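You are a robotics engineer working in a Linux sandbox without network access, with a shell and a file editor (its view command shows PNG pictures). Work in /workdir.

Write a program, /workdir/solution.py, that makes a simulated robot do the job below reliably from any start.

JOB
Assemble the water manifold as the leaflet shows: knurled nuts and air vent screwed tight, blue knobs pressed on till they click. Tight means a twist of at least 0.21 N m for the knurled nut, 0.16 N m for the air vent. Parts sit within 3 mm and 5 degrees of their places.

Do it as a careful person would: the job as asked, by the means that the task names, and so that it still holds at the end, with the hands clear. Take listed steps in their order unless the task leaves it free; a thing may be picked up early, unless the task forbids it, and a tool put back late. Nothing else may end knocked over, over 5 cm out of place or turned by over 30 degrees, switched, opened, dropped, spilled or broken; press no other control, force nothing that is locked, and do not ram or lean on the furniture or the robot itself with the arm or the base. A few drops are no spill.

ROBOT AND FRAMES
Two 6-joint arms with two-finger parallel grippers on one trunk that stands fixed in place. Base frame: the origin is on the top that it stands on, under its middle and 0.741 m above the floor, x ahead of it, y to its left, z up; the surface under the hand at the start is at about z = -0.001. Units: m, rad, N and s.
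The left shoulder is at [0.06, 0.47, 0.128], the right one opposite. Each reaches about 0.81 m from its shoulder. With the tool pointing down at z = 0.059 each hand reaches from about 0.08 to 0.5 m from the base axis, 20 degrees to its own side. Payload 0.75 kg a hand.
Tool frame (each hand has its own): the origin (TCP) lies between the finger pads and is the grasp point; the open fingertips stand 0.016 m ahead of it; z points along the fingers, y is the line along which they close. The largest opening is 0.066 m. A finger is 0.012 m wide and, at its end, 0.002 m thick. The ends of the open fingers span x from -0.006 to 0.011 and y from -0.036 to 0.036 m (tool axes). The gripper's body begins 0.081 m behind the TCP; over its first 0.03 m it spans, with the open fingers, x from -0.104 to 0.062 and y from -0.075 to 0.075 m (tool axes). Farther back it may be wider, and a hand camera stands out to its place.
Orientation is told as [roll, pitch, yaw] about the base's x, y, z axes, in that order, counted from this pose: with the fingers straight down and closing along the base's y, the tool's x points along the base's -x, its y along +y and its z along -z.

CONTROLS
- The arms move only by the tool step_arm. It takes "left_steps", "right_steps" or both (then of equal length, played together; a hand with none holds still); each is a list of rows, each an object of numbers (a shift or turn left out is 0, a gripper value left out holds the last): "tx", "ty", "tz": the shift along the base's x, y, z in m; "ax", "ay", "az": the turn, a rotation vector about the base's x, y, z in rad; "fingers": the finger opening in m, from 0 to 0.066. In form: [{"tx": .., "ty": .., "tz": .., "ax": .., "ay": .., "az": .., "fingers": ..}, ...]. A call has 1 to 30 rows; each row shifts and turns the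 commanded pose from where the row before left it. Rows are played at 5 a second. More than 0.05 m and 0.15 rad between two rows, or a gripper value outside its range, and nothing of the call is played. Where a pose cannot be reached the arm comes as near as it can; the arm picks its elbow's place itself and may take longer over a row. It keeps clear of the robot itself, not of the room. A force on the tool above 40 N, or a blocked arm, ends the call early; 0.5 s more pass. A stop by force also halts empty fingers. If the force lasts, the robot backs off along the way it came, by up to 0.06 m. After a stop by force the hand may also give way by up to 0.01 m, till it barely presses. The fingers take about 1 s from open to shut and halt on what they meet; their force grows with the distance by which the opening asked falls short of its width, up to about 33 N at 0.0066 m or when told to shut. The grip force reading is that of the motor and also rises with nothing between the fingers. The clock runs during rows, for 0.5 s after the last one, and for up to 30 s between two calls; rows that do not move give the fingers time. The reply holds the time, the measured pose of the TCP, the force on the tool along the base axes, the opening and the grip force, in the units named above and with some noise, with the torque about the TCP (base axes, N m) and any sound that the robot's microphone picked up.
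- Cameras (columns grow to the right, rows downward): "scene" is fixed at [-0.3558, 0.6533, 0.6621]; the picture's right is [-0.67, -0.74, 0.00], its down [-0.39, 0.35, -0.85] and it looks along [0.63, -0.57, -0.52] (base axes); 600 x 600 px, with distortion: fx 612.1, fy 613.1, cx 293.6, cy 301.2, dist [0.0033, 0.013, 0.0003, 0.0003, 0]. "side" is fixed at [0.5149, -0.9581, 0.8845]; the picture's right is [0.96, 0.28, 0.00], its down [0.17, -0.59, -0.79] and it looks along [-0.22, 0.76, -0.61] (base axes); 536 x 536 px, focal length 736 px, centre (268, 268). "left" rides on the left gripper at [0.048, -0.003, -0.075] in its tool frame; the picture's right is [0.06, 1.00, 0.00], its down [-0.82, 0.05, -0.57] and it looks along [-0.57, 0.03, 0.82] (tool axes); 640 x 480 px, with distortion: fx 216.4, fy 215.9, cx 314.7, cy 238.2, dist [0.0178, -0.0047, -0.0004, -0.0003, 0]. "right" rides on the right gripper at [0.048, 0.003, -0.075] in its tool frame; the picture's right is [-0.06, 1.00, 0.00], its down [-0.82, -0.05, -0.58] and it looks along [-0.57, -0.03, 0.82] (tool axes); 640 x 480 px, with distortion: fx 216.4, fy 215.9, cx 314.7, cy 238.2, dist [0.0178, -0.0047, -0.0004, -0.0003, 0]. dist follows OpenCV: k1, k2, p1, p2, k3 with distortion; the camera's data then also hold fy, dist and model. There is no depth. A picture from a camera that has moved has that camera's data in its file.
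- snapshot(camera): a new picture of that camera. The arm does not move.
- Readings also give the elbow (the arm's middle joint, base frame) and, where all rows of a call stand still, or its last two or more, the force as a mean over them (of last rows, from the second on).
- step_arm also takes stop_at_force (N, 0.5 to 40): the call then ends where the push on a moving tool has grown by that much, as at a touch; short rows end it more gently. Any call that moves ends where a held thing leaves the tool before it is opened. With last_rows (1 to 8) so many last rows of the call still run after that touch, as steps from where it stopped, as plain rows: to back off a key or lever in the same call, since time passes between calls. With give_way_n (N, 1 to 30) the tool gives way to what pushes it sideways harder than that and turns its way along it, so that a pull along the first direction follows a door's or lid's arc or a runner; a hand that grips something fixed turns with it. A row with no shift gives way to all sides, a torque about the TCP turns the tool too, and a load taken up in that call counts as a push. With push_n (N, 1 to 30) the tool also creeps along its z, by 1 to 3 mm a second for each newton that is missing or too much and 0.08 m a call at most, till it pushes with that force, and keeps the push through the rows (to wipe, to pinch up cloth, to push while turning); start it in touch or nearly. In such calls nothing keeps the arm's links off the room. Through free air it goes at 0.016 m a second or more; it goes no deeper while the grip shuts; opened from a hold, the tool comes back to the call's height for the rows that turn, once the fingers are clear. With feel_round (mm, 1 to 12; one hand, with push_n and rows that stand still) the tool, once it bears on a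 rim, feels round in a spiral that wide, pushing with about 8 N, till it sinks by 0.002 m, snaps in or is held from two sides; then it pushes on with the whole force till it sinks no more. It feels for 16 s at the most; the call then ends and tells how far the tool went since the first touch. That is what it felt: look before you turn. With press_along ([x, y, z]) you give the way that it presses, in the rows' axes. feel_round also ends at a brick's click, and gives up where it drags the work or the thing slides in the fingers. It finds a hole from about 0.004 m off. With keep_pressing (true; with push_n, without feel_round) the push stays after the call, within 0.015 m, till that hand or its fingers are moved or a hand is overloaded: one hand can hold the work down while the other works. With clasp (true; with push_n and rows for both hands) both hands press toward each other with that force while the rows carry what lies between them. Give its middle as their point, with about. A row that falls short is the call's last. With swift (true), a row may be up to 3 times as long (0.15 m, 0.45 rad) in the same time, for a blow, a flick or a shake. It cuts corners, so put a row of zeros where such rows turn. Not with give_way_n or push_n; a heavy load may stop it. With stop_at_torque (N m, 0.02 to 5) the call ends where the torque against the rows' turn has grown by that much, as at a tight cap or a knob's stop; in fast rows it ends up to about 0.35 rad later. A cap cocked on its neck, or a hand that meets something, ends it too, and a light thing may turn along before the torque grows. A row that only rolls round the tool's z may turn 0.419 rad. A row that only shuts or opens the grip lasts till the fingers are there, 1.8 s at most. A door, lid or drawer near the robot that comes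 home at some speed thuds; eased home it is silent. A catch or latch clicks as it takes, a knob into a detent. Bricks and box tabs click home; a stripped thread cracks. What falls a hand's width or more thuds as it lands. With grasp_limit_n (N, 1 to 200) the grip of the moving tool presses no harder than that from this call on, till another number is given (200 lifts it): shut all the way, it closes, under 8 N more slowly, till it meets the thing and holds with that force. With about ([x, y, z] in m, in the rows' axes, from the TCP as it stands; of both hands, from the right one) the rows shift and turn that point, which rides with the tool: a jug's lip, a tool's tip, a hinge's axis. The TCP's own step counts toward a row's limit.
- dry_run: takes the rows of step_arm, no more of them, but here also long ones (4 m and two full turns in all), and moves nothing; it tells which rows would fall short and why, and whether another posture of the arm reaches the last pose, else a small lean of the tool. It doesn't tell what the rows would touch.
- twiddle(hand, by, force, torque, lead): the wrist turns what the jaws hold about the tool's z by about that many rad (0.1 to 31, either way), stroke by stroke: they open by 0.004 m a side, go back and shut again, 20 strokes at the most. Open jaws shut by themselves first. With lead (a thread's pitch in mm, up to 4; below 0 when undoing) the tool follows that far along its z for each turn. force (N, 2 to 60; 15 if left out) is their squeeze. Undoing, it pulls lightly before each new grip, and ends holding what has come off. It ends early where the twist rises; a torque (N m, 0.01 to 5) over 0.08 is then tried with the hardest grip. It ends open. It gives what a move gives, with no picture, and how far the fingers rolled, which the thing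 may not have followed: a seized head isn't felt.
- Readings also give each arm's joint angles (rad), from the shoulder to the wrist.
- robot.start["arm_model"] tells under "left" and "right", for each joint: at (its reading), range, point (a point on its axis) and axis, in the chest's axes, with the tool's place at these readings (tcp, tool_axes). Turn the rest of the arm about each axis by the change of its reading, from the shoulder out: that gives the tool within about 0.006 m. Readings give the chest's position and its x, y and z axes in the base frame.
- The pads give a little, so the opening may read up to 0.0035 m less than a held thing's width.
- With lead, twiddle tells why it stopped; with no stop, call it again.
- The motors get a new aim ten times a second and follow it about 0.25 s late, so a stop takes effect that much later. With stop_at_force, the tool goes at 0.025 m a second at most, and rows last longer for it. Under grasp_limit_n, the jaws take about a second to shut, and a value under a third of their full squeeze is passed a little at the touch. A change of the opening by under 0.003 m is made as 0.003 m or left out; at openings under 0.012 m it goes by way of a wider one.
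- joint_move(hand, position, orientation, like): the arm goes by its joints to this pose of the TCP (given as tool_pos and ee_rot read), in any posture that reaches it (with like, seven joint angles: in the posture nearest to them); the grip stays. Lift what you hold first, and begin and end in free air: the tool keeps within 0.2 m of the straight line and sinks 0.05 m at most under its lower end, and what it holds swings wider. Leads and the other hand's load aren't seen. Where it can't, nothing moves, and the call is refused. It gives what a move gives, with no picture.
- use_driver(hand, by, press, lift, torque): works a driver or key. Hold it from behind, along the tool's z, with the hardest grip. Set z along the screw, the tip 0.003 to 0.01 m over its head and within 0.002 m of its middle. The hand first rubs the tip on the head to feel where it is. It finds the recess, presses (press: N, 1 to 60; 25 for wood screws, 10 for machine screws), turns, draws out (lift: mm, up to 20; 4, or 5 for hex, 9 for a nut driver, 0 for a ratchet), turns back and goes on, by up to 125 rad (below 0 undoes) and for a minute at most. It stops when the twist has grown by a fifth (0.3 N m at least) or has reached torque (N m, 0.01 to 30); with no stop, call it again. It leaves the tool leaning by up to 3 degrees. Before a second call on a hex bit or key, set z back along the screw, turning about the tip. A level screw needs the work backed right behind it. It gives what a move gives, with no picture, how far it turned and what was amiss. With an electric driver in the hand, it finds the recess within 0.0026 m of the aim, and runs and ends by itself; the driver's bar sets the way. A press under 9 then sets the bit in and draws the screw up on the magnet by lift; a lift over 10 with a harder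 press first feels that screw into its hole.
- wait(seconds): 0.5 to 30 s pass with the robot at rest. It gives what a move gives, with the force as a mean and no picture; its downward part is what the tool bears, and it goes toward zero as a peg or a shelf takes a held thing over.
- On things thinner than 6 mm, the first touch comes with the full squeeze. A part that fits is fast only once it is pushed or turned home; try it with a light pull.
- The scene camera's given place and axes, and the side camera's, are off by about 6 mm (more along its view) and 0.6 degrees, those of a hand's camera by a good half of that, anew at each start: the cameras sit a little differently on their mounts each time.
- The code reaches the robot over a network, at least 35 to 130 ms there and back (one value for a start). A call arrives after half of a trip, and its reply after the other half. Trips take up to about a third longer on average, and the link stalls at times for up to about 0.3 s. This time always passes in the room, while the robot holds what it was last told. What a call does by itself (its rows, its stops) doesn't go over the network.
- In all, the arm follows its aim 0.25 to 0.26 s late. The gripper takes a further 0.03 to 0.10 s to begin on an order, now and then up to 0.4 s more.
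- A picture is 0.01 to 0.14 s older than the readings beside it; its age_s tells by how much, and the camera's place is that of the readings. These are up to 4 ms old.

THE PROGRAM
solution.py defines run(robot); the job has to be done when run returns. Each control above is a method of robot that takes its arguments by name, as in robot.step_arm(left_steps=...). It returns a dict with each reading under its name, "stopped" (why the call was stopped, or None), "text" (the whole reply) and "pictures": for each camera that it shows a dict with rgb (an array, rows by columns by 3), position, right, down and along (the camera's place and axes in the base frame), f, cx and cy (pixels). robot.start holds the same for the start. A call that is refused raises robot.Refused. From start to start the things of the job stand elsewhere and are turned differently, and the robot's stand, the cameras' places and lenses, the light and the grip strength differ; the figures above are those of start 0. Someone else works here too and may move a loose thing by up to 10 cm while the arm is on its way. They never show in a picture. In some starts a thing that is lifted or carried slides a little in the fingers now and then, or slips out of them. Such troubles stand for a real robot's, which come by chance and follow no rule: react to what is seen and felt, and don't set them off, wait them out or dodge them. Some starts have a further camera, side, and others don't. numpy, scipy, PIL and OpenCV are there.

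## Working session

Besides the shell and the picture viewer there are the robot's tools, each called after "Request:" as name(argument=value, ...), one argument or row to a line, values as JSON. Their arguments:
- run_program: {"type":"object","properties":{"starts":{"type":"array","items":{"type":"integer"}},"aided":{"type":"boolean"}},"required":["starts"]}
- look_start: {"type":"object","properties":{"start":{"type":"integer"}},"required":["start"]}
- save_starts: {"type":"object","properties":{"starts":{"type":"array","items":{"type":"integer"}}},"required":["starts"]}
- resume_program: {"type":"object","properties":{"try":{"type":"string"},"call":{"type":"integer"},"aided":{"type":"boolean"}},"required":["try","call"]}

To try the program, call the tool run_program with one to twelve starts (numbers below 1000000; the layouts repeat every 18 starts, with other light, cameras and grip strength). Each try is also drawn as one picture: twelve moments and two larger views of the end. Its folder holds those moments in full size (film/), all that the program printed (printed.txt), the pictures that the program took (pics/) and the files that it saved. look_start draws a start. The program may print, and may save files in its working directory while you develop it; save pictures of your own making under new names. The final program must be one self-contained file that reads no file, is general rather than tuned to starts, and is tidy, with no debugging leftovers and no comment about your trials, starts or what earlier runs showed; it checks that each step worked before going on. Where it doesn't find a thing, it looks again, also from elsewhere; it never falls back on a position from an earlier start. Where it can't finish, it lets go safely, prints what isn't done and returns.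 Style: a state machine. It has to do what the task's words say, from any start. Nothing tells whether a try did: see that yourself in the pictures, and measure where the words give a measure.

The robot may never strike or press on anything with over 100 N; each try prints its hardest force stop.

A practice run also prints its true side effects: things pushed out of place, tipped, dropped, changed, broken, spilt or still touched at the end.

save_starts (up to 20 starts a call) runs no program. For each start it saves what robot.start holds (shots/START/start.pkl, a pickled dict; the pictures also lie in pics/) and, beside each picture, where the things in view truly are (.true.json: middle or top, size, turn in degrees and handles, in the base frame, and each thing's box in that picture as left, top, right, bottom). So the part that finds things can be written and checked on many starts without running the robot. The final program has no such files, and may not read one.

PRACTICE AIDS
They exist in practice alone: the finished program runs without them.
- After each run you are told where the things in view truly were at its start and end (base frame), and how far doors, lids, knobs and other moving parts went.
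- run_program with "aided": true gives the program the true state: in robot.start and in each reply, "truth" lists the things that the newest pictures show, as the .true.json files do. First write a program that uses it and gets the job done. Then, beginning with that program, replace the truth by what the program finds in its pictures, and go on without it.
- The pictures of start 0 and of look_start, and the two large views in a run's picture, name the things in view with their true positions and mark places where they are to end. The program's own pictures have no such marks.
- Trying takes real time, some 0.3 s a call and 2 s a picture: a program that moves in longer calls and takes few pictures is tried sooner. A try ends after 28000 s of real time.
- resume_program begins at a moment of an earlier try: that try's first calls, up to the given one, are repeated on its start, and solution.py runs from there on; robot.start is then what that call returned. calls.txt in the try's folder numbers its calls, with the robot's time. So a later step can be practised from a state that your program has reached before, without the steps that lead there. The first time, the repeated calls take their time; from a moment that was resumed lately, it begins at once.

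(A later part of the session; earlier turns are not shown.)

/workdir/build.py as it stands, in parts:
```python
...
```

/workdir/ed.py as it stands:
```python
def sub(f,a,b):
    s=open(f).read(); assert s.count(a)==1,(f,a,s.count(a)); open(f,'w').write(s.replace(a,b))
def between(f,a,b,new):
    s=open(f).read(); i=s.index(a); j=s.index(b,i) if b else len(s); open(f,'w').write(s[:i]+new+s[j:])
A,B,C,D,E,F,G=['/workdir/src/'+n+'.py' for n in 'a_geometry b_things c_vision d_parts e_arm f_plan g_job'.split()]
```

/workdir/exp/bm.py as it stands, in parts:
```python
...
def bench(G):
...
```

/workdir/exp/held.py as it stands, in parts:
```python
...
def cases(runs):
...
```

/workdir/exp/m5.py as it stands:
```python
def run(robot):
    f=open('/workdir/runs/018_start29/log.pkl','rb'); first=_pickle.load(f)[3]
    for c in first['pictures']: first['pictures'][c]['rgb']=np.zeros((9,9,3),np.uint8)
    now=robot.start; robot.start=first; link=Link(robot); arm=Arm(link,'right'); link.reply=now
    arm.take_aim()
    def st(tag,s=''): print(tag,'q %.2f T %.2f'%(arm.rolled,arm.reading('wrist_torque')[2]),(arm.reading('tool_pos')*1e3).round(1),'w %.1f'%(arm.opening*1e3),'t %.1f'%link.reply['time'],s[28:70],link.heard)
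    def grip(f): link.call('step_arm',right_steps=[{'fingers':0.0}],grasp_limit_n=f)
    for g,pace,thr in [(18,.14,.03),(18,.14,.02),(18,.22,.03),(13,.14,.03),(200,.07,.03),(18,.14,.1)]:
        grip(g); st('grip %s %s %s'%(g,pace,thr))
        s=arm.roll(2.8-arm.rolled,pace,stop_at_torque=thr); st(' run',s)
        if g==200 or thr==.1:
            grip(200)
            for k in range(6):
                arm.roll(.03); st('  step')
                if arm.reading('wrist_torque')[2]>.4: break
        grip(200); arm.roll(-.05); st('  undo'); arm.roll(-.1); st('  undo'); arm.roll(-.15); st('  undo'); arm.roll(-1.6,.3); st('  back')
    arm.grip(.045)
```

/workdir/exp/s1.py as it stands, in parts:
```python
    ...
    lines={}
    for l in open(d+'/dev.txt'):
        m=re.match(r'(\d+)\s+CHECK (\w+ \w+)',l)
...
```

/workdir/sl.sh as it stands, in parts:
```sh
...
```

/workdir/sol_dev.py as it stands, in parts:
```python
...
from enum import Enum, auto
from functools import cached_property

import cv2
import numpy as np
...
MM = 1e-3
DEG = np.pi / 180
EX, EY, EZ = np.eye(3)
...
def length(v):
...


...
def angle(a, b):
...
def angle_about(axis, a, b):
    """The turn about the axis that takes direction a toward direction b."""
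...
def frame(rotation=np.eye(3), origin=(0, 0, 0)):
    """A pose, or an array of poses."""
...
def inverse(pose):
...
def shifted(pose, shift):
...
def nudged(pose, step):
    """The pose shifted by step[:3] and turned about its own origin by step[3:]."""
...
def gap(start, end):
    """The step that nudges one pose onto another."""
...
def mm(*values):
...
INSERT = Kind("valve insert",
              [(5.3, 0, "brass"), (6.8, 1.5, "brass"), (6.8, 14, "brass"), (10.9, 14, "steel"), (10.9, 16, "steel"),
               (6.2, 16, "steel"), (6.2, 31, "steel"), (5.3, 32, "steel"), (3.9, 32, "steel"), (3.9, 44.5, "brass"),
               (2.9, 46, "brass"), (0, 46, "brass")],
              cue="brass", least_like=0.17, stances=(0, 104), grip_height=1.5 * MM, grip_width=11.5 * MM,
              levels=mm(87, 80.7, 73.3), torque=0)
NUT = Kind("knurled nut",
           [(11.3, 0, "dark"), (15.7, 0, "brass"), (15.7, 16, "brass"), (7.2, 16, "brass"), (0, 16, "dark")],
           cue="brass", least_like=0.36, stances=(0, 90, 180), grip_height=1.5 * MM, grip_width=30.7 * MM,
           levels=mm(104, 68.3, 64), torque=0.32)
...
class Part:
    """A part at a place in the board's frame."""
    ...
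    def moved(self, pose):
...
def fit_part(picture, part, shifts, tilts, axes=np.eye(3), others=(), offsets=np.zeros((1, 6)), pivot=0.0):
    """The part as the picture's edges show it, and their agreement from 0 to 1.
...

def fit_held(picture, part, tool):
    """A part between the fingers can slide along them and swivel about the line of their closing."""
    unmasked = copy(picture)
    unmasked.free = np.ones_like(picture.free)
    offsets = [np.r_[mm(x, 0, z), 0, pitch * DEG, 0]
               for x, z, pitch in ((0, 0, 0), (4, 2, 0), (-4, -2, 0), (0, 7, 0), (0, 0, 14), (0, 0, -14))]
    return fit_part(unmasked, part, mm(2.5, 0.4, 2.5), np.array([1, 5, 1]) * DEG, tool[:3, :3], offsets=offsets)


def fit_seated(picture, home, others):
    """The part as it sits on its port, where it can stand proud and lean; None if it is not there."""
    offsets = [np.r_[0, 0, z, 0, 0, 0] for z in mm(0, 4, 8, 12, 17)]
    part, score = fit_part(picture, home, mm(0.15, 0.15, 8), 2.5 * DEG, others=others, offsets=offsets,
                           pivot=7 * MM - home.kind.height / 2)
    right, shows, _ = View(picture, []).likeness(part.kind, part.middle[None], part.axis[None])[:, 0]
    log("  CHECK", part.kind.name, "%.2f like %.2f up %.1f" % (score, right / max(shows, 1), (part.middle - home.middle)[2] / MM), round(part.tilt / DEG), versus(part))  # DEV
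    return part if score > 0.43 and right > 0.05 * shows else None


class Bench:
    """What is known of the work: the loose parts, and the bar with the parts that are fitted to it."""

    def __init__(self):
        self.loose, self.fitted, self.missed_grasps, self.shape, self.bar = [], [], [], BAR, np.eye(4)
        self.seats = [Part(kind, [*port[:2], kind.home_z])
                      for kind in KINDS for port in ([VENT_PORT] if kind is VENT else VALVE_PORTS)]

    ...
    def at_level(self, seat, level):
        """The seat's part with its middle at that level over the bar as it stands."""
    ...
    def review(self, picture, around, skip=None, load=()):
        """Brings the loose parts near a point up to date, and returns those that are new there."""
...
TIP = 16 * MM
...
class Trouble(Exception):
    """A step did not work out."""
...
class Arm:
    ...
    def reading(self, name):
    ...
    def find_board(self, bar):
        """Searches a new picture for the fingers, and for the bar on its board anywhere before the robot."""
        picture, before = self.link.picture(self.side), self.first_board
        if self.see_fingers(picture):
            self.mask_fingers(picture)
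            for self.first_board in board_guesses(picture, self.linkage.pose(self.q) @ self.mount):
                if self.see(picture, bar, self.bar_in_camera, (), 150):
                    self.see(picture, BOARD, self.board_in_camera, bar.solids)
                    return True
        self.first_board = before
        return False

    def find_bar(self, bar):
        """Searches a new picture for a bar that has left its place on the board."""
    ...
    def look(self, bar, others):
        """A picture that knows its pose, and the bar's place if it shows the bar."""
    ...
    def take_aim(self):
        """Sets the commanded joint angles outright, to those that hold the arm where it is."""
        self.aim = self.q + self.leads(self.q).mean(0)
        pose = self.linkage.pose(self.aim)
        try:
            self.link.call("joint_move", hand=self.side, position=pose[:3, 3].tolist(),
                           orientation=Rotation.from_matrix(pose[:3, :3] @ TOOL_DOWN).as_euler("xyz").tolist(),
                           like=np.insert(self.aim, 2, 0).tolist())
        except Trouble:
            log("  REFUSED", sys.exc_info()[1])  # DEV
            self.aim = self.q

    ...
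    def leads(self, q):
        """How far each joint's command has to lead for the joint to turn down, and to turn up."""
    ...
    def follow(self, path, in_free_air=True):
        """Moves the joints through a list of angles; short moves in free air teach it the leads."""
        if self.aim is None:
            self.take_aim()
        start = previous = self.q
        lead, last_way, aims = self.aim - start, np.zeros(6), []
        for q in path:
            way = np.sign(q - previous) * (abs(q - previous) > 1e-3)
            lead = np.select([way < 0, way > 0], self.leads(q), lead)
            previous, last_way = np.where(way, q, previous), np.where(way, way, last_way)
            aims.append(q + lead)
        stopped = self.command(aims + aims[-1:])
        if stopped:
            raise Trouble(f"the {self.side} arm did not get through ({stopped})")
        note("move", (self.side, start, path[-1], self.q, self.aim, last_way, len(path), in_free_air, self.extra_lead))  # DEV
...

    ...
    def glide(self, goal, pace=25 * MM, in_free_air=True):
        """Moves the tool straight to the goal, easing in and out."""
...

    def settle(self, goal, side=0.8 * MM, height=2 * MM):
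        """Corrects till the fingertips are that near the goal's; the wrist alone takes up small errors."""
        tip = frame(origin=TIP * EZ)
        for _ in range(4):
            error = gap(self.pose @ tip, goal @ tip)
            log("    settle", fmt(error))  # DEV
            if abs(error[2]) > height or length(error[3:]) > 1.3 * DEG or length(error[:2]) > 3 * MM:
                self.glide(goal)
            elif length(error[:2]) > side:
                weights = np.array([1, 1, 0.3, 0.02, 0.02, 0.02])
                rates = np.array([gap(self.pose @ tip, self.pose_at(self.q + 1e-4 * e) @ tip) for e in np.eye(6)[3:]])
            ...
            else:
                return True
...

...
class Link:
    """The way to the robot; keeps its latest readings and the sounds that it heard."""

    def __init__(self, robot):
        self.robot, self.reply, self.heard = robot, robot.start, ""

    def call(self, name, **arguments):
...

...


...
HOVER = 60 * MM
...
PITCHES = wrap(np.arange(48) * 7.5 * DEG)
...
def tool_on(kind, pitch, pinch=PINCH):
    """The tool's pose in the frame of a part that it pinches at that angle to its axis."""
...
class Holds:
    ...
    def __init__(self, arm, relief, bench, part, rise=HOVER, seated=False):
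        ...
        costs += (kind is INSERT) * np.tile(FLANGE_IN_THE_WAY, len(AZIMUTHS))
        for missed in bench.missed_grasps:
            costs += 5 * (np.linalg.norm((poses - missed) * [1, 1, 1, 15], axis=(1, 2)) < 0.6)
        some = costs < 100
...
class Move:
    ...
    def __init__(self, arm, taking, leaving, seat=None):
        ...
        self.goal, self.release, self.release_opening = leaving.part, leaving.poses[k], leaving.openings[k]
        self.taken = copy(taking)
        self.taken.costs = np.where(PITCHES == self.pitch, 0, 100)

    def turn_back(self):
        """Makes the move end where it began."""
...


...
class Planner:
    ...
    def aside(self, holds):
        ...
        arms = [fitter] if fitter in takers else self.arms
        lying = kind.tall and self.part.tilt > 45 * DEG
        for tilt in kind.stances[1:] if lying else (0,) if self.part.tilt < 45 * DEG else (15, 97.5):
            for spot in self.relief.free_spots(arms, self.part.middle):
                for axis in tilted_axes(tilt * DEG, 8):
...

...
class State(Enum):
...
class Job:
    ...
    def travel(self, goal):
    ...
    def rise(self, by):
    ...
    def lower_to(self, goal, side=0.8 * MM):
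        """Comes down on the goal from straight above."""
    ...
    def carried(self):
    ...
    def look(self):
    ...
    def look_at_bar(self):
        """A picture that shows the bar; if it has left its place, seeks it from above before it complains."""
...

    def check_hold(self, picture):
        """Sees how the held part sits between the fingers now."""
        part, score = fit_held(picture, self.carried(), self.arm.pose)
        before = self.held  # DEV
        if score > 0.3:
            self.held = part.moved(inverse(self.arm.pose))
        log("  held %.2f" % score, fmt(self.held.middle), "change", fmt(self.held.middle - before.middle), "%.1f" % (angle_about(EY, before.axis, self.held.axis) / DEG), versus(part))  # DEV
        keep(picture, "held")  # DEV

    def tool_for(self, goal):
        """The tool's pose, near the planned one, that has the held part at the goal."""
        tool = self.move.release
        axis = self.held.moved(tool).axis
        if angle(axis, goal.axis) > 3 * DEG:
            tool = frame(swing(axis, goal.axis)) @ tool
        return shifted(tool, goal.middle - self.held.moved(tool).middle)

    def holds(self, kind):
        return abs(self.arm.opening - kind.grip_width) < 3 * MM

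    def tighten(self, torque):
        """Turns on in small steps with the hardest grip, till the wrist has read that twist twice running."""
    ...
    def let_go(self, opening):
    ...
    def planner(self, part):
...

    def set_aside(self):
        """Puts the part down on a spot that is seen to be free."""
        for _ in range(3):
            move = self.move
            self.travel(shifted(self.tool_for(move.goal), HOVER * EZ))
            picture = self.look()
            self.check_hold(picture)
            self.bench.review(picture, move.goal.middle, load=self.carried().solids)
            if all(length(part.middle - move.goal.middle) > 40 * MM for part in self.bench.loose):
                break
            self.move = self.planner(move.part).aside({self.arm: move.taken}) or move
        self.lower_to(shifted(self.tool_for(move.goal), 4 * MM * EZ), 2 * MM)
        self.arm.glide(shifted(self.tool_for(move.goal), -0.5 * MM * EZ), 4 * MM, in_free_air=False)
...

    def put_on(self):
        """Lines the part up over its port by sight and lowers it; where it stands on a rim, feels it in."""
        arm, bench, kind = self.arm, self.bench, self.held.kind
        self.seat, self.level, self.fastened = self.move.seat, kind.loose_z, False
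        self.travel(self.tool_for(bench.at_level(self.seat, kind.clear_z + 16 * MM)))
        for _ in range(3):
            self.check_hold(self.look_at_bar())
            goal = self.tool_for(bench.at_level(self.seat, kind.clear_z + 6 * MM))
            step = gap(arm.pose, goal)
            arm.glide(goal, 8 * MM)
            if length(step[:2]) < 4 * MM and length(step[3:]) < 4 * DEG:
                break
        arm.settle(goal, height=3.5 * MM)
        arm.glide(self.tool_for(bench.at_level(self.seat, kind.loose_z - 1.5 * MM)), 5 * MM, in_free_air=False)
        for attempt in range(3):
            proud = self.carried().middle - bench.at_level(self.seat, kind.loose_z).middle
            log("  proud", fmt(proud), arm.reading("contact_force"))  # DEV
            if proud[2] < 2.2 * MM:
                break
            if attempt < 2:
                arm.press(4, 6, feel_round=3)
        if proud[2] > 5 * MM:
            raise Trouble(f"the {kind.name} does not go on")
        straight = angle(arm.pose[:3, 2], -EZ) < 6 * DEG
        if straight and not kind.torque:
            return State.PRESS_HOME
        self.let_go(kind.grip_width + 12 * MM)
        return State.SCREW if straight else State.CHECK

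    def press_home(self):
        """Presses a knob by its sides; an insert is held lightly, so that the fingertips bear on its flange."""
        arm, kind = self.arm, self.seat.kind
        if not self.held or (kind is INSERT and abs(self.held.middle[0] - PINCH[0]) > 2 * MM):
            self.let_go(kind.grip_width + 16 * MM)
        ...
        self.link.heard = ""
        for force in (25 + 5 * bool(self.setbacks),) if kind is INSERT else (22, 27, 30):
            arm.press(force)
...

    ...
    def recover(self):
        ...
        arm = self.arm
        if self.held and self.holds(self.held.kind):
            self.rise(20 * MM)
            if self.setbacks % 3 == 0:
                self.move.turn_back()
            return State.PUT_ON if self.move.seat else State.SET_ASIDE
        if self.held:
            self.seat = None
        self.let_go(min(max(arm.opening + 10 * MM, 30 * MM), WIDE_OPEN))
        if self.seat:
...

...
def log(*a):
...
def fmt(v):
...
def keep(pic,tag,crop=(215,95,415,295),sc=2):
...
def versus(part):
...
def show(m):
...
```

```bash
cd /workdir && python3 - <<'EOF'
from ed import *
sub(E,'''        self.aim = self.q + self.leads(self.q).mean(0)
        pose =''','''        self.aim, self.link.aimed = self.q + self.leads(self.q).mean(0), self
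        pose =''')
sub(E,'''        if self.aim is None:
            self.take_aim()''','''        if self.link.aimed is not self:
            self.take_aim()''')
sub(E,'''    """The way to the robot; keeps its latest readings and the sounds that it heard."""

    def __init__(self, robot):
        self.robot, self.reply, self.heard = robot, robot.start, ""
''','''    """The way to the robot; keeps its latest readings, the sounds it heard, and the arm whose command is known."""

    def __init__(self, robot):
        self.robot, self.reply, self.heard, self.aimed = robot, robot.start, "", None
''')
EOF
cat > odd.py <<'EOF'
#!/usr/bin/env python3
"""odd.py RUNPREFIX : only the unusual lines of the dev logs"""
import sys,glob,re,numpy as np
from ana import readlog
vec=lambda s:np.array(s.replace('|','').split(),float)
for d in sorted(sum([glob.glob('runs/'+a+'*') for a in sys.argv[1:]],[])):
    print('#',d[5:]); out=[]; L=open(d+'/dev.txt').read().splitlines(); kind=''; ns=0; strokes=[]
    for i,l in enumerate(L):
        l=re.sub(' +',' ',l); w=l.split(' ')
        if len(w)<3: continue
        n,t=w[0],w[1]; B=re.findall(r'\[([-\d. |]+)\]',l); say=None
        ns=ns+1 if t=='settle' else ns if t=='>' else 0
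        if t=='move':
            kind=re.search(r'move \w (.*?) \[',l).group(1)[-4:].strip(); mv=l
        elif t=='==' and w[2]=='PICK' and ('ASIDE' in mv or ' pitch 0' not in mv and kind not in('sert','vent')): say=' '.join(mv.split(' ')[2:]).replace('cost ','c').replace('pitch ','p')
        elif t=='settle' and ns==4:
            e=vec(B[0])
            if np.hypot(*e[:2])>1.6 or abs(e[2])>3.5: say='unsettled '+B[0]
        elif t=='TROUBLE': say=l[len(n)+1:][:110]
        elif t=='again' and (float(w[2])<.45 or len(B)>1 and abs(vec(B[1])).max()>3): say=l[len(n)+1:][:75]
        elif t in('again:','gone','REFUSED'): say=l[len(n)+1:][:70]
        elif t=='held' and (float(w[2])<.38 or abs(vec(B[1])).max()>4.5 or len(B)>2 and abs(vec(B[2])).max()>3): say=l[len(n)+1:]
        elif t=='proud' and (vec(B[0])[2]>2.2 or abs(vec(B[0])[:2]).max()>2.5 or vec(B[0])[2]<-4): say='proud [%s] F[%s]'%(B[0],B[1])
        elif t=='stroke':
            strokes.append(float(w[2]))
            if abs(vec(B[0])[:2]).max()>2.5: say=l[len(n)+1:]
        elif t=='tighten':
            T=[float(x) for x in w[2:-2]]
            if len(T)>7 or len(T)<2 or max(T)>.48 or sum(strokes)<17: say='%s after %.1f'%(l[len(n)+1:],sum(strokes))
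        elif t=='press' and (kind=='knob' and (w[2]!='22' )): say=l[len(n)+1:]
        elif t=='CHECK':
            strokes=[]
            if float(w[4])<.55 or abs(float(w[8]))>2 or int(w[9])>3: say=l[len(n)+1:]
        elif t=='>' and 'stopped' in l and 'torque grew' not in l and 'it sank' not in l: say=re.sub(r'.*hand\): ','STOP ',l)[:60]
        elif t=='route' and int(w[4])>=100: say=l[len(n)+1:]
        if say: print(n,kind,say)
EOF
python3 odd.py 021_start36 021_start38 021_start40 021_start43 021_start48 | cut -c1-130 | head -120
```

```text
# 021_start36
38 sert proud [0.1 -0.9 2.3] F[ 0.1 -1.7 9.9]
100 sert l insert [83.2 197.5 23.0] t0 -> ASIDE [75.0 -82.5 23.0] c9.8 p29 lean 29/29 open 29
108 sert unsettled -1.9 2.0 -1.2 | 0.5 0.5 0.1
133 sert unsettled -2.0 -3.1 -2.1 | -0.2 0.2 0.4
146 sert unsettled 3.0 2.7 -2.6 | 0.9 -1.2 0.1
148 sert proud [0.4 0.9 2.5] F[-0.6 -0.4 17.3]
204 nut stroke 5.40 w 31.0 [-2.8 2.3 0.1] [-3.2 6. 0.7] 0.07
240 nut stroke 5.39 w 30.1 [4.1 -2.7 3.9] [ 1.6 -3.5 -0.3] 0.08
246 nut CHECK knurled nut 0.78 like 0.58 up 3.4 1 err[-0.4 -0.2 0.8] t1/0
271 nut tighten 0.22 0.22 0.39 0.42 w 30.3 after 13.7
289 nut unsettled -1.4 -1.4 0.1 | -0.4 0.2 0.2
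300 nut unsettled -0.6 2.2 3.6 | 0.8 0.0 0.3
309 nut CHECK knurled nut 0.81 like 0.78 up 4.5 1 err[0.3 -0.5 0.3] t1/0
367 nut unsettled -2.1 0.4 -3.0 | 0.2 0.8 -0.3
430 vent CHECK air vent 0.72 like 0.27 up 3.2 1 err[-0.1 -0.7 -1.9] t1/0
437 vent unsettled -1.1 1.7 0.8 | 0.5 0.3 0.2
442 vent stroke 5.41 w 29.0 [-2.1 -5.1 -1.1] [-6.2 -8.7 -9.8] 0.09
447 vent CHECK air vent 0.74 like 0.25 up 2.1 1 err[0.2 -0.3 -1.6] t1/0
454 vent unsettled -1.0 1.3 0.3 | 0.5 0.2 0.0
459 vent stroke 5.39 w 29.1 [-1.9 -4.1 -0.3] [-4. -4.5 -7.6] 0.08
471 vent unsettled -0.3 4.6 -1.0 | 1.3 0.0 0.0
476 vent stroke 5.40 w 29.0 [0.5 -11.4 -3.4] [ -5.6 -14.5 -4.6] 0.14
489 vent unsettled -1.4 3.3 -0.5 | 1.0 -0.1 0.2
495 vent stroke 3.13 e grew by the amount aske w 29.0 [3.5 -1.0 1.5] [0. 6.2 3.2] 0.08
498 vent tighten 0.27 0.37 w 28.6 after 3.1
522 knob unsettled 2.2 -0.4 0.6 | -0.3 -0.3 0.1
# 021_start38
21 sert route 45 crowd 214
24 sert r insert [-209.4 -42.3 0.9] t104 -> ASIDE [-210.0 -110.0 0.9] c41.4 p-120 lean 21/16 open 29
68 sert CHECK valve insert 0.69 like 0.40 up 9.6 2 err[-1.4 -0.2 -0.3] t2/1
74 sert STOP the force on the tool passed its limit at 42 N (the rea
80 sert CHECK valve insert 0.69 like 0.39 up 2.4 1 err[-1.4 0.6 2.9] t1/1
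151 nut l ed nut [152.6 123.1 7.6] t31 -> ASIDE [7.5 7.5 8.0] c56.0 p37 lean 6/37 open 48
228 nut gone knurled nut [7.5 7.5 8.0] -2.6599998474121094
228 nut again: unseen 0.00 (no truth)
340 nut TROUBLE the knurled nut is not seen clearly
367 nut unsettled -1.9 -0.5 -3.7 | -0.0 0.1 -0.2
383 nut stroke 5.39 w 30.5 [0.7 -2.9 2.2] [-3.4 -9.3 0.3] 0.02
463 knob l e knob [156.5 35.2 8.2] t16 -> ASIDE [90.0 130.0 9.5] c10.1 p29 lean 14/29 open 53
471 knob unsettled -2.1 1.5 0.8 | 0.5 0.4 -0.0
529 knob proud [-0.3 -0.4 -5.1] F[ 0.5 -3. 3.7]
540 knob again: unseen 0.84 err[1.1 0.1 0.2] t1/0
546 knob l e knob [19.9 91.3 9.1] t0 -> ASIDE [72.5 -82.5 9.5] c9.6 p-22 lean 22/22 open 53
554 knob unsettled 1.4 1.2 -0.6 | 0.4 0.1 0.2
609 knob proud [-0.5 0.3 2.3] F[ 4.6 14.9 2.6]
611 knob proud [-1.0 2.8 -4.6] F[1.3 4.3 4.4]
# 021_start40
38 sert proud [0.5 -0.5 2.6] F[ 1.5 0.4 11.6]
64 sert proud [-0.2 -0.2 3.0] F[ 0.2 -5.3 16.2]
91 sert proud [0.6 0.6 2.9] F[ 5.2 -19. 3.9]
93 sert proud [-0.5 1.1 -4.5] F[ 1.3 -5.9 -2.8]
126 sert unsettled -1.7 -2.6 -0.1 | 0.1 -0.0 -0.0
141 nut l ed nut [157.2 63.9 5.3] t23 -> ASIDE [90.0 -75.0 8.0] c14.4 p29 lean 7/29 open 48
175 nut TROUBLE the fingers missed the knurled nut
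262 nut unsettled 0.3 1.7 -3.1 | 0.4 -0.1 0.1
312 nut unsettled 0.9 -1.4 2.7 | 0.2 -0.7 -0.7
318 nut unsettled -2.8 0.2 2.5 | 0.4 -0.1 -0.2
328 nut stroke 5.38 w 30.6 [2.7 5.0 1.9] [ 1. 4.3 -0.5] 0.06
333 nut CHECK knurled nut 0.83 like 0.70 up 2.1 1 err[1.2 -0.1 -0.1] t1/0
363 nut tighten 0.15 0.3 0.15 0.09 0.06 0.08 0.09 0.08 0.22 0.29 0.32 0.09 0.26 w 27.5 after 8.6
382 nut tighten 0.29 0.33 0.34 w 30.4 after 0.0
420 nut unsettled -1.2 -1.6 -1.3 | -0.5 0.1 0.1
454 vent again 0.37 err[0.0 -0.9 -0.0] t90/90 err[1.1 -1.0 -0.7] t90/90 red 262 q 0.
478 vent CHECK air vent 0.73 like 0.43 up 3.2 1 err[1.9 0.5 -2.9] t1/0
515 vent tighten 0.1 0.14 0.19 0.19 0.22 0.23 0.24 0.23 0.26 0.33 0.33 w 28.6 after 18.6
533 knob proud [0.1 -0.2 2.8] F[ 0.7 2.8 18.1]
535 knob proud [-0.4 -0.6 -5.2] F[-1. -4.3 1.5]
555 knob unsettled -1.2 1.9 -3.0 | 1.0 0.5 -0.1
564 knob unsettled -3.3 -1.6 -2.9 | -0.1 0.7 0.0
# 021_start43
37 sert proud [1.5 -0.2 3.2] F[ 2.5 -0.9 15.8]
39 sert proud [-0.2 -0.4 -5.8] F[-0.3 1. 1.8]
64 sert proud [-0.1 -0.8 4.1] F[ 1.7 -4.5 16.7]
92 sert proud [0.8 -0.1 2.3] F[ 1.2 -3.4 8.5]
111 sert l insert [-78.1 201.1 22.9] t0 -> ASIDE [-10.0 5.0 23.0] c8.5 p0 lean 0/0 open 29
237 nut unsettled 0.9 2.6 -1.2 | 0.8 0.7 0.5
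258 nut stroke 3.73 e grew by the amount aske w 30.5 [-3.5 -0.8 -1.5] [-0.9 -3. 0. ] 0.05
294 nut stroke 5.40 w 30.5 [-0.9 2.6 -4.3] [ -4.2 9.6 -11.8] 0.04
313 nut tighten 0.33 0.5 w 30.2 after 19.4
339 nut unsettled 1.6 0.5 -1.9 | 0.1 -0.5 0.0
377 vent again 0.44 err[-0.8 0.2 -0.0] t90/90 err[0.2 -0.4 -0.9] t90/90 red 229 q 0.
385 vent unsettled 0.3 -1.6 0.2 | -0.6 -0.2 -0.0
394 vent proud [1.6 0.4 7.7] F[-1.2 -7.3 20. ]
396 vent proud [1.2 0.0 2.9] F[ 1.5 -1.9 1.8]
398 vent proud [1.0 0.0 2.6] F[ 2.5 -4. 0.4]
404 vent CHECK air vent 0.73 like 0.41 up 3.1 1 err[0.2 1.0 -2.1] t1/0
468 knob l e knob [20.3 86.4 9.5] t0 -> ASIDE [75.0 -35.0 9.5] c9.4 p-22 lean 22/22 open 53
476 knob unsettled 1.4 1.2 0.9 | 0.1 -0.1 0.1
561 knob proud [-0.3 0.3 3.2] F[ 2.2 1.4 16. ]
563 knob proud [-0.6 0.6 -5.1] F[-1.4 -3.7 1. ]
# 021_start48
38 sert held 0.51 [-2.3 0.1 17.6] change [-2.1 0.1 4.9] 1.5 err[1.4 0.1 -1.6] t1/1
45 sert proud [1.0 0.1 -5.7] F[1.1 1.3 1.4]
51 sert CHECK valve insert 0.73 like 0.42 up 6.3 3 err[-1.6 0.2 2.6] t3/3
58 sert STOP the force on the tool passed its limit at 48 N (the rea
78 sert proud [0.8 -0.4 3.4] F[-0.1 0.4 17.1]
103 sert proud [-0.2 -0.6 2.3] F[-0.5 2.8 6.8]
307 nut tighten 0.13 0.18 0.17 0.24 0.23 0.18 0.24 0.21 0.22 0.1 0.08 0.2 0.28 w 30.4 after 18.9
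334 nut unsettled -1.9 -1.3 2.1 | -0.1 0.1 0.1
348 nut unsettled 2.9 0.5 -0.1 | -0.4 -0.9 -0.8
363 nut stroke 3.79 w 31.1 [0.1 3.2 3.1] [1.3 7.2 3.8] -0.01
368 nut stroke 3.78 w 31.2 [0.1 2.7 3.1] [1.3 8.4 4.4] 0.03
446 knob r e knob [-59.9 -193.1 9.8] t0 -> ASIDE [92.5 -82.5 9.5] c9.4 p-22 lean 21/22 open 53
481 knob proud [0.1 -1.0 3.2] F[-0.1 0.5 14.6]
483 knob proud [-0.4 -0.9 -4.9] F[-0.3 1.6 2.1]
547 knob r e knob [-163.4 -161.5 5.7] t15 -> ASIDE [87.5 -67.5 9.5] c7.9 p0 lean 15/0 open 53
```

```bash
cd /workdir && ./sl.sh 021_start38 222 232; ./sl.sh 021_start38 322 356 | cut -c1-140;  ./sl.sh 021_start38 520 537; ./sl.sh 021_start40 160 195; ./sl.sh 021_start48 272 330 | grep -v "torque grew"
```

```text
223 CHECK knurled nut 0.83 like 0.43 up 0.5 1 err[0.6 -0.2 1.2] t1/0
223 move r ed nut [7.5 7.5 8.0] t0 -> ASIDE [82.5 -120.0 8.0] cost 10.1 pitch -7 lean 7/7 open 48
228 gone knurled nut [7.5 7.5 8.0] -2.6599998474121094
228 again: unseen 0.00 (no truth)
228 move l ed nut [71.4 21.9 8.0] t0 -> seat 40 cost 2.2 pitch 0 lean 0/0 open 48
232 again 0.90 err[-0.0 -0.2 0.0] t0/0 err[-0.2 -0.2 -0.4] t0/0 brass 872 q 0.96 shows 1.00 rival 0.82 knurled nut 180
324 tighten 0.32 0.44 w 30.5
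329 CHECK knurled nut 0.79 like 0.57 up 0.3 0 err[-0.9 0.3 0.2] t0/0
329 move r ed nut [60.3 -46.9 8.0] t0 -> seat -80 cost 1.7 pitch 0 lean 0/0 open 48
334 again 0.90 err[-1.5 -0.4 0.0] t0/0 err[-1.3 -1.1 -0.0] t0/0 brass 735 q 0.81 shows 1.00 rival 0.68 knurled nut 180
334 move r ed nut [59.9 -47.6 8.0] t0 -> seat -80 cost 2.1 pitch 0 lean 0/0 open 48
336 again 0.87 err[-0.9 -0.4 0.0] t0/0 err[-1.0 -0.9 -0.2] t0/0 brass 870 q 0.94 shows 1.00 rival 0.76 knurled nut 180
336 move r ed nut [60.2 -47.4 7.8] t0 -> seat -80 cost 1.7 pitch 0 lean 0/0 open 48
338 again 0.86 err[-0.7 -1.2 0.0] t0/0 err[-1.2 -0.7 0.2] t0/0 brass 663 q 0.75 shows 1.00 rival 0.73 knurled nut 90
338 move r ed nut [60.0 -47.2 8.2] t0 -> seat -80 cost 1.6 pitch 0 lean 0/0 open 48
340 again 0.89 err[-1.3 -1.1 0.0] t0/0 err[-1.3 -1.4 -0.2] t0/0 brass 844 q 0.93 shows 1.00 rival 0.75 knurled nut 180
340 TROUBLE the knurled nut is not seen clearly
340 == RECOVER t680 real 1060 cpu 21
340 == SURVEY t680 real 1060 cpu 21
353 move r ed nut [59.3 -47.8 8.0] t0 -> seat -80 cost 1.7 pitch 0 lean 0/0 open 48
521 held 0.60 [3.3 0.1 9.4] change [0.6 0.1 -0.6] 0.7 err[-0.4 1.0 1.5] t1/0
523 held 0.60 [3.3 0.1 9.6] change [-0.0 0.0 0.2] 0.0 err[0.3 0.7 1.1] t1/1
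529 proud [-0.3 -0.4 -5.1] [ 0.5 -3. 3.7]
529 == PRESS_HOME t1040 real 1665 cpu 33
531 > step_arm {'heard': 'snap'}
532 press 22 [-0.7 0.1 -3.1] snap
537 CHECK valve knob 0.83 like 0.28 up -0.3 1 err[-0.9 0.8 0.5] t1/0
537 move l e knob [20.5 90.9 9.5] t0 -> ASIDE [70.0 -77.5 9.5] cost 9.6 pitch -22 lean 22/22 open 53
162 move r ed nut [90.0 -75.0 8.0] t0 -> seat -80 cost 1.5 pitch 0 lean 0/0 open 48
166 again 0.76 err[1.4 0.2 -0.0] t0/0 err[1.3 -0.2 -0.5] t0/0 brass 871 q 0.96 shows 1.00 rival 0.85 knurled nut 180
174 width 0.0 25.2 [3.1 0.7 14.5]
175 TROUBLE the fingers missed the knurled nut
175 == RECOVER t406 real 562 cpu 14
177 == SURVEY t409 real 564 cpu 14
192 move l ed nut [104.4 245.1 8.0] t0 -> seat 100 cost 1.6 pitch 0 lean 0/0 open 48
194 again 0.78 err[-0.7 0.6 -0.0] t0/0 err[-0.7 0.9 -0.0] t0/0 brass 845 q 0.96 shows 1.00 rival 0.85 knurled nut 180
194 move l ed nut [105.2 244.5 8.0] t0 -> seat 100 cost 1.8 pitch 0 lean 0/0 open 48
272 stroke 3.59 w 30.6 [-1.3 -0.6 2.3] [ 0.2 1.2 -0.4] 0.0
277 stroke 3.58 w 30.5 [-0.0 0.2 1.8] [ 1.1 2.2 -0.2] 0.08
282 stroke 3.59 w 30.9 [0.2 0.3 0.9] [0.3 2.5 0.4] 0.02
287 stroke 3.58 w 31.4 [-0.7 -0.2 0.4] [-1.3 2.8 -0.1] 0.04
293 stroke 1.01 e grew by the amount aske w 31.4 [0.4 -0.2 1.0] [ 0.4 -2.1 2. ] -0.02
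307 tighten 0.13 0.18 0.17 0.24 0.23 0.18 0.24 0.21 0.22 0.1 0.08 0.2 0.28 w 30.4
313 stroke 0.37 e grew by the amount aske w 30.6 [0.2 0.3 1.0] [ 1.3 -3.6 0.4] 0.14
316 tighten 0.34 0.4 w 30.4
321 CHECK knurled nut 0.83 like 0.62 up 0.2 1 err[-0.3 0.8 1.0] t1/0
321 move r ed nut [31.0 -45.8 8.0] t0 -> seat -80 cost 3.3 pitch 0 lean 0/0 open 48
326 again 0.92 err[-0.4 0.2 -0.0] t0/0 err[-0.2 -0.2 0.1] t0/0 brass 887 q 0.95 shows 1.00 rival 0.72 knurled nut 180
```

```bash
cd /workdir; python3 - <<'EOF'
from ed import *
between(D,'def fit_held(','def fit_seated(','''def fit_held(picture, part, tool):
    """The part between the fingers, where it can slide and swivel about the line of their closing; or None."""
    unmasked = copy(picture)
    unmasked.free = np.ones_like(picture.free)

    def steps(*rows):
        return [np.r_[mm(x, 0, z), 0, pitch * DEG, 0] for x, z, pitch in rows]

    def fit(pose, offsets):
        return fit_part(unmasked, Part(part.kind, pose[:3, 3], pose[:3, 2]), mm(2.5, 0.4, 2.5),
                        np.array([1, 5, 1]) * DEG, tool[:3, :3], offsets=offsets)

    near = steps((0, 0, 0), (4, 2, 0), (-4, -2, 0), (0, 7, 0), (0, 0, 14), (0, 0, -14))
    best, score = fit(part.pose, near)
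    if score < (0.4 if part.kind is INSERT else 0.52):
        far = steps(*product((-6, 0, 6), (-6, 0, 6, 12), range(-80, 81, 20)))
        rough = [fit(tool @ nudged(inverse(tool) @ part.pose, step), near[:1]) for step in far]
        for other, _ in sorted(rough, key=lambda pair: -pair[1])[:5]:
            other, other_score = fit(other.pose, near)
            if other_score - 0.06 > score:
                best, score = other, other_score - 0.06
    log("  heldfit %.2f" % score)  # DEV
    return best if score > (0.3 if part.kind is INSERT else 0.4) else None


''')
sub(A,"from functools import cached_property\n","from functools import cached_property\nfrom itertools import product\n")
sub(F,'''        for missed in bench.missed_grasps:
''','''        costs -= (not seated) * (np.linalg.norm((poses - arm.pose) * [1, 1, 1, 3], axis=(1, 2)) < 0.33)
        for missed in bench.missed_grasps:
''')
between(F,'''        self.taken = copy(taking)''','    def turn_back','''        self.taking = taking

    def holds_with(self, held):
        """The holds that are left with the part so between the fingers."""
        nearest = np.argmax([tool_on(held.kind, pitch)[2, :3] @ held.axis for pitch in PITCHES])
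        holds = copy(self.taking)
        holds.costs = np.where(PITCHES == PITCHES[nearest], 0, 100)
        holds.poses, holds.openings = [self.grasp] * len(PITCHES), [self.opening] * len(PITCHES)
        return {self.arm: holds}

''')
sub(F,'''        lying = kind.tall and self.part.tilt > 45 * DEG
        for tilt in kind.stances[1:] if lying else (0,) if self.part.tilt < 45 * DEG else (15, 97.5):
''','''        for tilt in (kind.stances if kind.tall else (0, 15, 38, 97.5))[int(self.part.tilt > 45 * DEG):]:
''')
between(G,'    def check_hold(','    def tool_for','''    def check_hold(self, picture):
        """Sees how the held part sits between the fingers now; whether that is about as planned."""
        part = fit_held(picture, self.carried(), self.arm.pose)
        keep(picture, "held")  # DEV
        if not part:
            return False
        before = self.held  # DEV
        self.held = part.moved(inverse(self.arm.pose))
        log("  held %.2f" % picture.fits[-1].score, fmt(self.held.middle), "change", fmt(self.held.middle - before.middle), "%.1f" % (angle_about(EY, before.axis, self.held.axis) / DEG), versus(part))  # DEV
        return angle(self.held.moved(self.move.release).axis, self.move.goal.axis) < 20 * DEG

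    def give_up_hold(self):
        """Changes the move so that the held part is put down again."""
        aside = self.planner(self.move.part).aside(self.move.holds_with(self.held))
        if aside:
            self.move = aside
        else:
            self.move.turn_back()
        log("  instead", show(self.move))  # DEV

''')
between(G,'    def set_aside(self):','        self.lower_to(shifted(self.tool_for(move.goal), 4','''    def set_aside(self):
        """Puts the part down on a spot that is seen to be free."""
        for _ in range(3):
            move = self.move
            self.travel(shifted(self.tool_for(move.goal), HOVER * EZ))
            picture = self.look()
            as_planned = self.check_hold(picture)
            self.bench.review(picture, move.goal.middle, load=self.carried().solids)
            if as_planned and all(length(part.middle - move.goal.middle) > 40 * MM for part in self.bench.loose):
                break
            self.give_up_hold()
''')
between(G,'    def put_on(self):','        straight = angle(','''    def put_on(self):
        """Lines the part up over its port by sight and lowers it; where it stands on a rim, feels it in."""
        arm, kind = self.arm, self.held.kind
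        self.seat, self.level, self.fastened = self.move.seat, kind.loose_z, False

        def tool_at(level):
            return self.tool_for(self.bench.at_level(self.seat, level))

        self.travel(tool_at(kind.clear_z + 16 * MM))
        for _ in range(3):
            if not self.check_hold(self.look_at_bar()):
                self.give_up_hold()
                raise Trouble(f"the {kind.name} sits badly in the fingers")
            goal = tool_at(kind.clear_z + 6 * MM)
            step = gap(arm.pose, goal)
            arm.glide(goal, 8 * MM)
            if length(step[:2]) < 4 * MM and length(step[3:]) < 4 * DEG:
                break
        if kind is NUT and arm.settle(goal, 1.5 * MM, 4 * MM) < 2.5 * MM:
            goal = tool_at(kind.loose_z + 15 * MM)
            arm.glide(goal, 6 * MM)
        if arm.settle(goal, height=3.5 * MM) > 2 * MM:
            raise Trouble(f"the {kind.name} does not line up")
        arm.glide(tool_at(kind.loose_z - 1.5 * MM), 5 * MM, in_free_air=False)
        for attempt in range(2):
            proud = self.carried().middle - self.bench.at_level(self.seat, kind.loose_z).middle
            log("  proud", fmt(proud), arm.reading("contact_force"))  # DEV
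            if attempt or proud[2] < 2.2 * MM or length(proud[:2]) > 4 * MM:
                break
            arm.press(4, 6, feel_round=3)
        if proud[2] > 5 * MM:
            raise Trouble(f"the {kind.name} does not go on")
''')
sub(G,"(25 + 5 * bool(self.setbacks),)","(24 + 4 * (self.setbacks > 1),)")
between(G,'''        if self.held and self.holds(self.held.kind):''','''        self.let_go(min(max''','''        arm.take_aim()
        if self.held and self.holds(self.held.kind):
            self.rise(35 * MM)
            if self.setbacks % 3 == 0:
                self.give_up_hold()
            return State.PUT_ON if self.move.seat else State.SET_ASIDE
''')
sub(G,'''            self.move.turn_back()
            self.set_aside()''','''            self.give_up_hold()
            self.set_aside()''')
between(E,'    def settle(','            if abs(error[2]) > height','''    def settle(self, goal, side=0.8 * MM, height=2 * MM):
        """Corrects till the fingertips are that near the goal's, and tells how far they are off sideways.

        The wrist alone takes up small errors.
        """
        tip = frame(origin=TIP * EZ)
        for _ in range(4):
            error = gap(self.pose @ tip, goal @ tip)
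            log("    settle", fmt(error))  # DEV
''')
sub(E,'''            else:
                return True
        return False

    def press''','''            else:
                break
        return length(gap(self.pose @ tip, goal @ tip)[:2])

    def press''')
EOF
python3 build.py; cat > exp/h4.py <<'EOF'
import sys,glob,time; sys.path.insert(0,'/workdir/exp')
from held import *
rng=np.random.default_rng(0)
for name,p,part,tool,t in cases(sys.argv[1:]):
    out=name[2:]+' '+part.kind.name[-4:]+' t%d'%t[2]
    for k in range(3):
        st=np.zeros(6) if k==0 else np.r_[mm(rng.normal(0,3),0,rng.uniform(-10,3)),0,rng.uniform(-70,70)*DEG*(k==2),0]
        P=tool@nudged(inverse(tool)@part.pose,st); t0=time.time(); p.fits=[]
        got=fit_held(p,Part(part.kind,P[:3,3],P[:3,2]),tool)
        out+=' | '+('%s t%d'%(fmt(got.middle-t[1]),got.tilt/DEG) if got else 'None')+' %.2f %.1fs'%(max(f.score for f in p.fits),time.time()-t0)
    print(out)
EOF
OMP_NUM_THREADS=1 python3 exp/h4.py 021_start41 021_start43 | head -40
```

```text
1879 lines
1_start41 35 sert t0 | [0.2 -0.4 0.7] t0 0.48 0.1s | [-0.2 -0.4 2.1] t0 0.48 0.0s | [0.3 -0.4 0.6] t0 0.48 1.2s
1_start41 57 sert t0 | [-0.1 -0.4 -0.2] t0 0.49 0.1s | [-0.2 -0.4 -0.1] t0 0.49 0.0s | [-0.1 -0.3 -0.5] t0 0.50 1.2s
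1_start41 81 sert t0 | [-0.7 0.1 0.4] t0 0.47 0.1s | [-0.7 0.1 0.6] t0 0.47 1.3s | [-0.4 0.2 -0.2] t1 0.46 0.1s
1_start41 104 sert t0 | [-0.6 -0.1 0.4] t0 0.46 0.1s | [-0.9 -0.1 1.0] t0 0.46 0.1s | [-0.7 -0.1 0.6] t0 0.46 1.4s
1_start41 134  nut t1 | [-0.8 0.3 -0.5] t2 0.93 0.0s | [-0.8 0.3 -0.4] t2 0.93 0.0s | [-1.3 -1.4 -0.3] t21 0.83 0.0s
1_start41 153  nut t1 | [-1.4 0.1 -0.1] t0 0.86 0.0s | [-1.4 0.1 -0.0] t0 0.85 0.0s | [-1.9 -0.2 4.0] t34 0.56 0.0s
1_start41 203  nut t0 | [-0.4 0.3 0.5] t0 0.84 0.0s | [-0.4 0.3 0.5] t0 0.84 0.0s | [-1.2 0.0 3.0] t27 0.52 0.0s
1_start41 278  nut t0 | [-0.8 -0.3 -0.1] t0 0.82 0.0s | [-0.8 -0.3 -0.1] t0 0.82 0.0s | [-0.8 -0.3 -0.1] t0 0.82 0.0s
1_start41 334  nut t1 | [-0.3 1.0 0.5] t0 0.77 0.0s | [-0.4 1.0 0.5] t0 0.76 0.0s | [-0.4 1.0 0.5] t0 0.77 0.8s
1_start41 347  nut t54 | [1.1 1.5 -0.9] t50 0.64 0.8s | [1.1 1.5 -0.9] t50 0.64 0.8s | [1.0 1.5 -0.9] t129 0.66 0.8s
1_start43 34 sert t1 | [-0.6 -0.2 -0.9] t0 0.51 0.1s | [-1.1 -0.2 -0.0] t0 0.52 0.1s | [-0.7 -0.2 -0.8] t0 0.52 1.3s
1_start43 58 sert t1 | [-0.5 1.1 -0.2] t0 0.53 0.1s | [-0.5 1.1 -0.4] t0 0.53 0.1s | [-0.5 1.1 -0.2] t0 0.53 1.4s
1_start43 89 sert t1 | [-1.1 0.0 -0.8] t0 0.52 0.1s | [-1.1 -0.0 -0.8] t0 0.51 0.1s | [-1.1 -0.0 -0.8] t0 0.52 1.4s
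1_start43 121 sert t0 | [-1.4 0.2 -0.4] t0 0.43 0.1s | [-1.2 0.4 0.2] t1 0.43 0.1s | [-1.4 0.2 -0.4] t0 0.44 1.5s
1_start43 144 sert t1 | [0.1 1.3 -0.4] t1 0.53 0.1s | [0.1 1.3 -0.3] t1 0.53 0.1s | [0.2 1.2 -0.6] t1 0.53 1.5s
1_start43 172  nut t1 | [-0.7 1.2 -0.3] t0 0.92 0.0s | [-0.7 1.2 -0.3] t0 0.92 0.0s | [-0.7 1.2 -0.3] t0 0.92 0.9s
1_start43 225  nut t1 | [0.2 0.9 1.0] t1 0.82 0.0s | [0.2 0.9 0.9] t1 0.82 0.0s | [0.1 1.4 4.4] t35 0.56 0.0s
1_start43 227  nut t1 | [-0.0 0.6 0.8] t1 0.83 0.0s | [-0.0 0.6 0.8] t1 0.83 0.0s | [-0.0 0.6 0.8] t1 0.83 0.9s
1_start43 281  nut t1 | [-1.0 0.7 -0.7] t0 0.82 0.0s | [-0.9 0.7 -0.7] t0 0.83 0.0s | [-1.0 0.7 -0.6] t0 0.82 0.9s
1_start43 335  nut t1 | [-1.3 0.4 -0.6] t0 0.82 0.0s | [-1.3 0.4 -0.6] t0 0.82 0.0s | [-1.3 0.4 -0.6] t1 0.83 0.8s
1_start43 391 vent t2 | [0.6 1.5 -0.5] t1 0.74 0.1s | [0.6 1.5 -0.5] t1 0.74 0.1s | [0.6 1.5 -0.5] t1 0.74 1.3s
1_start43 452 knob t1 | [-1.2 0.3 1.2] t0 0.66 0.0s | [-1.3 0.3 1.2] t0 0.66 0.0s | [-1.3 0.3 1.2] t0 0.66 0.0s
1_start43 481 knob t1 | [-1.5 0.8 0.3] t0 0.63 0.0s | [-1.5 0.8 0.3] t0 0.63 0.0s | [-1.5 0.9 0.3] t1 0.63 0.0s
1_start43 505 knob t0 | [-0.2 0.3 1.0] t0 0.62 0.0s | [-0.2 0.3 1.1] t0 0.62 0.0s | [-0.2 0.3 1.0] t0 0.62 1.0s
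1_start43 507 knob t0 | [-1.3 0.6 0.3] t0 0.62 0.0s | [-1.3 0.6 0.3] t0 0.62 0.0s | [-0.2 1.0 -0.6] t143 0.63 1.0s
1_start43 530 knob t1 | [-1.4 0.4 0.3] t2 0.71 0.0s | [-1.4 0.4 0.3] t2 0.72 0.0s | [-1.4 0.4 0.4] t2 0.72 1.0s
1_start43 555 knob t1 | [-1.2 0.2 0.8] t0 0.76 0.0s | [-1.2 0.2 0.8] t0 0.76 0.0s | [-1.2 0.2 0.8] t0 0.76 0.0s
```

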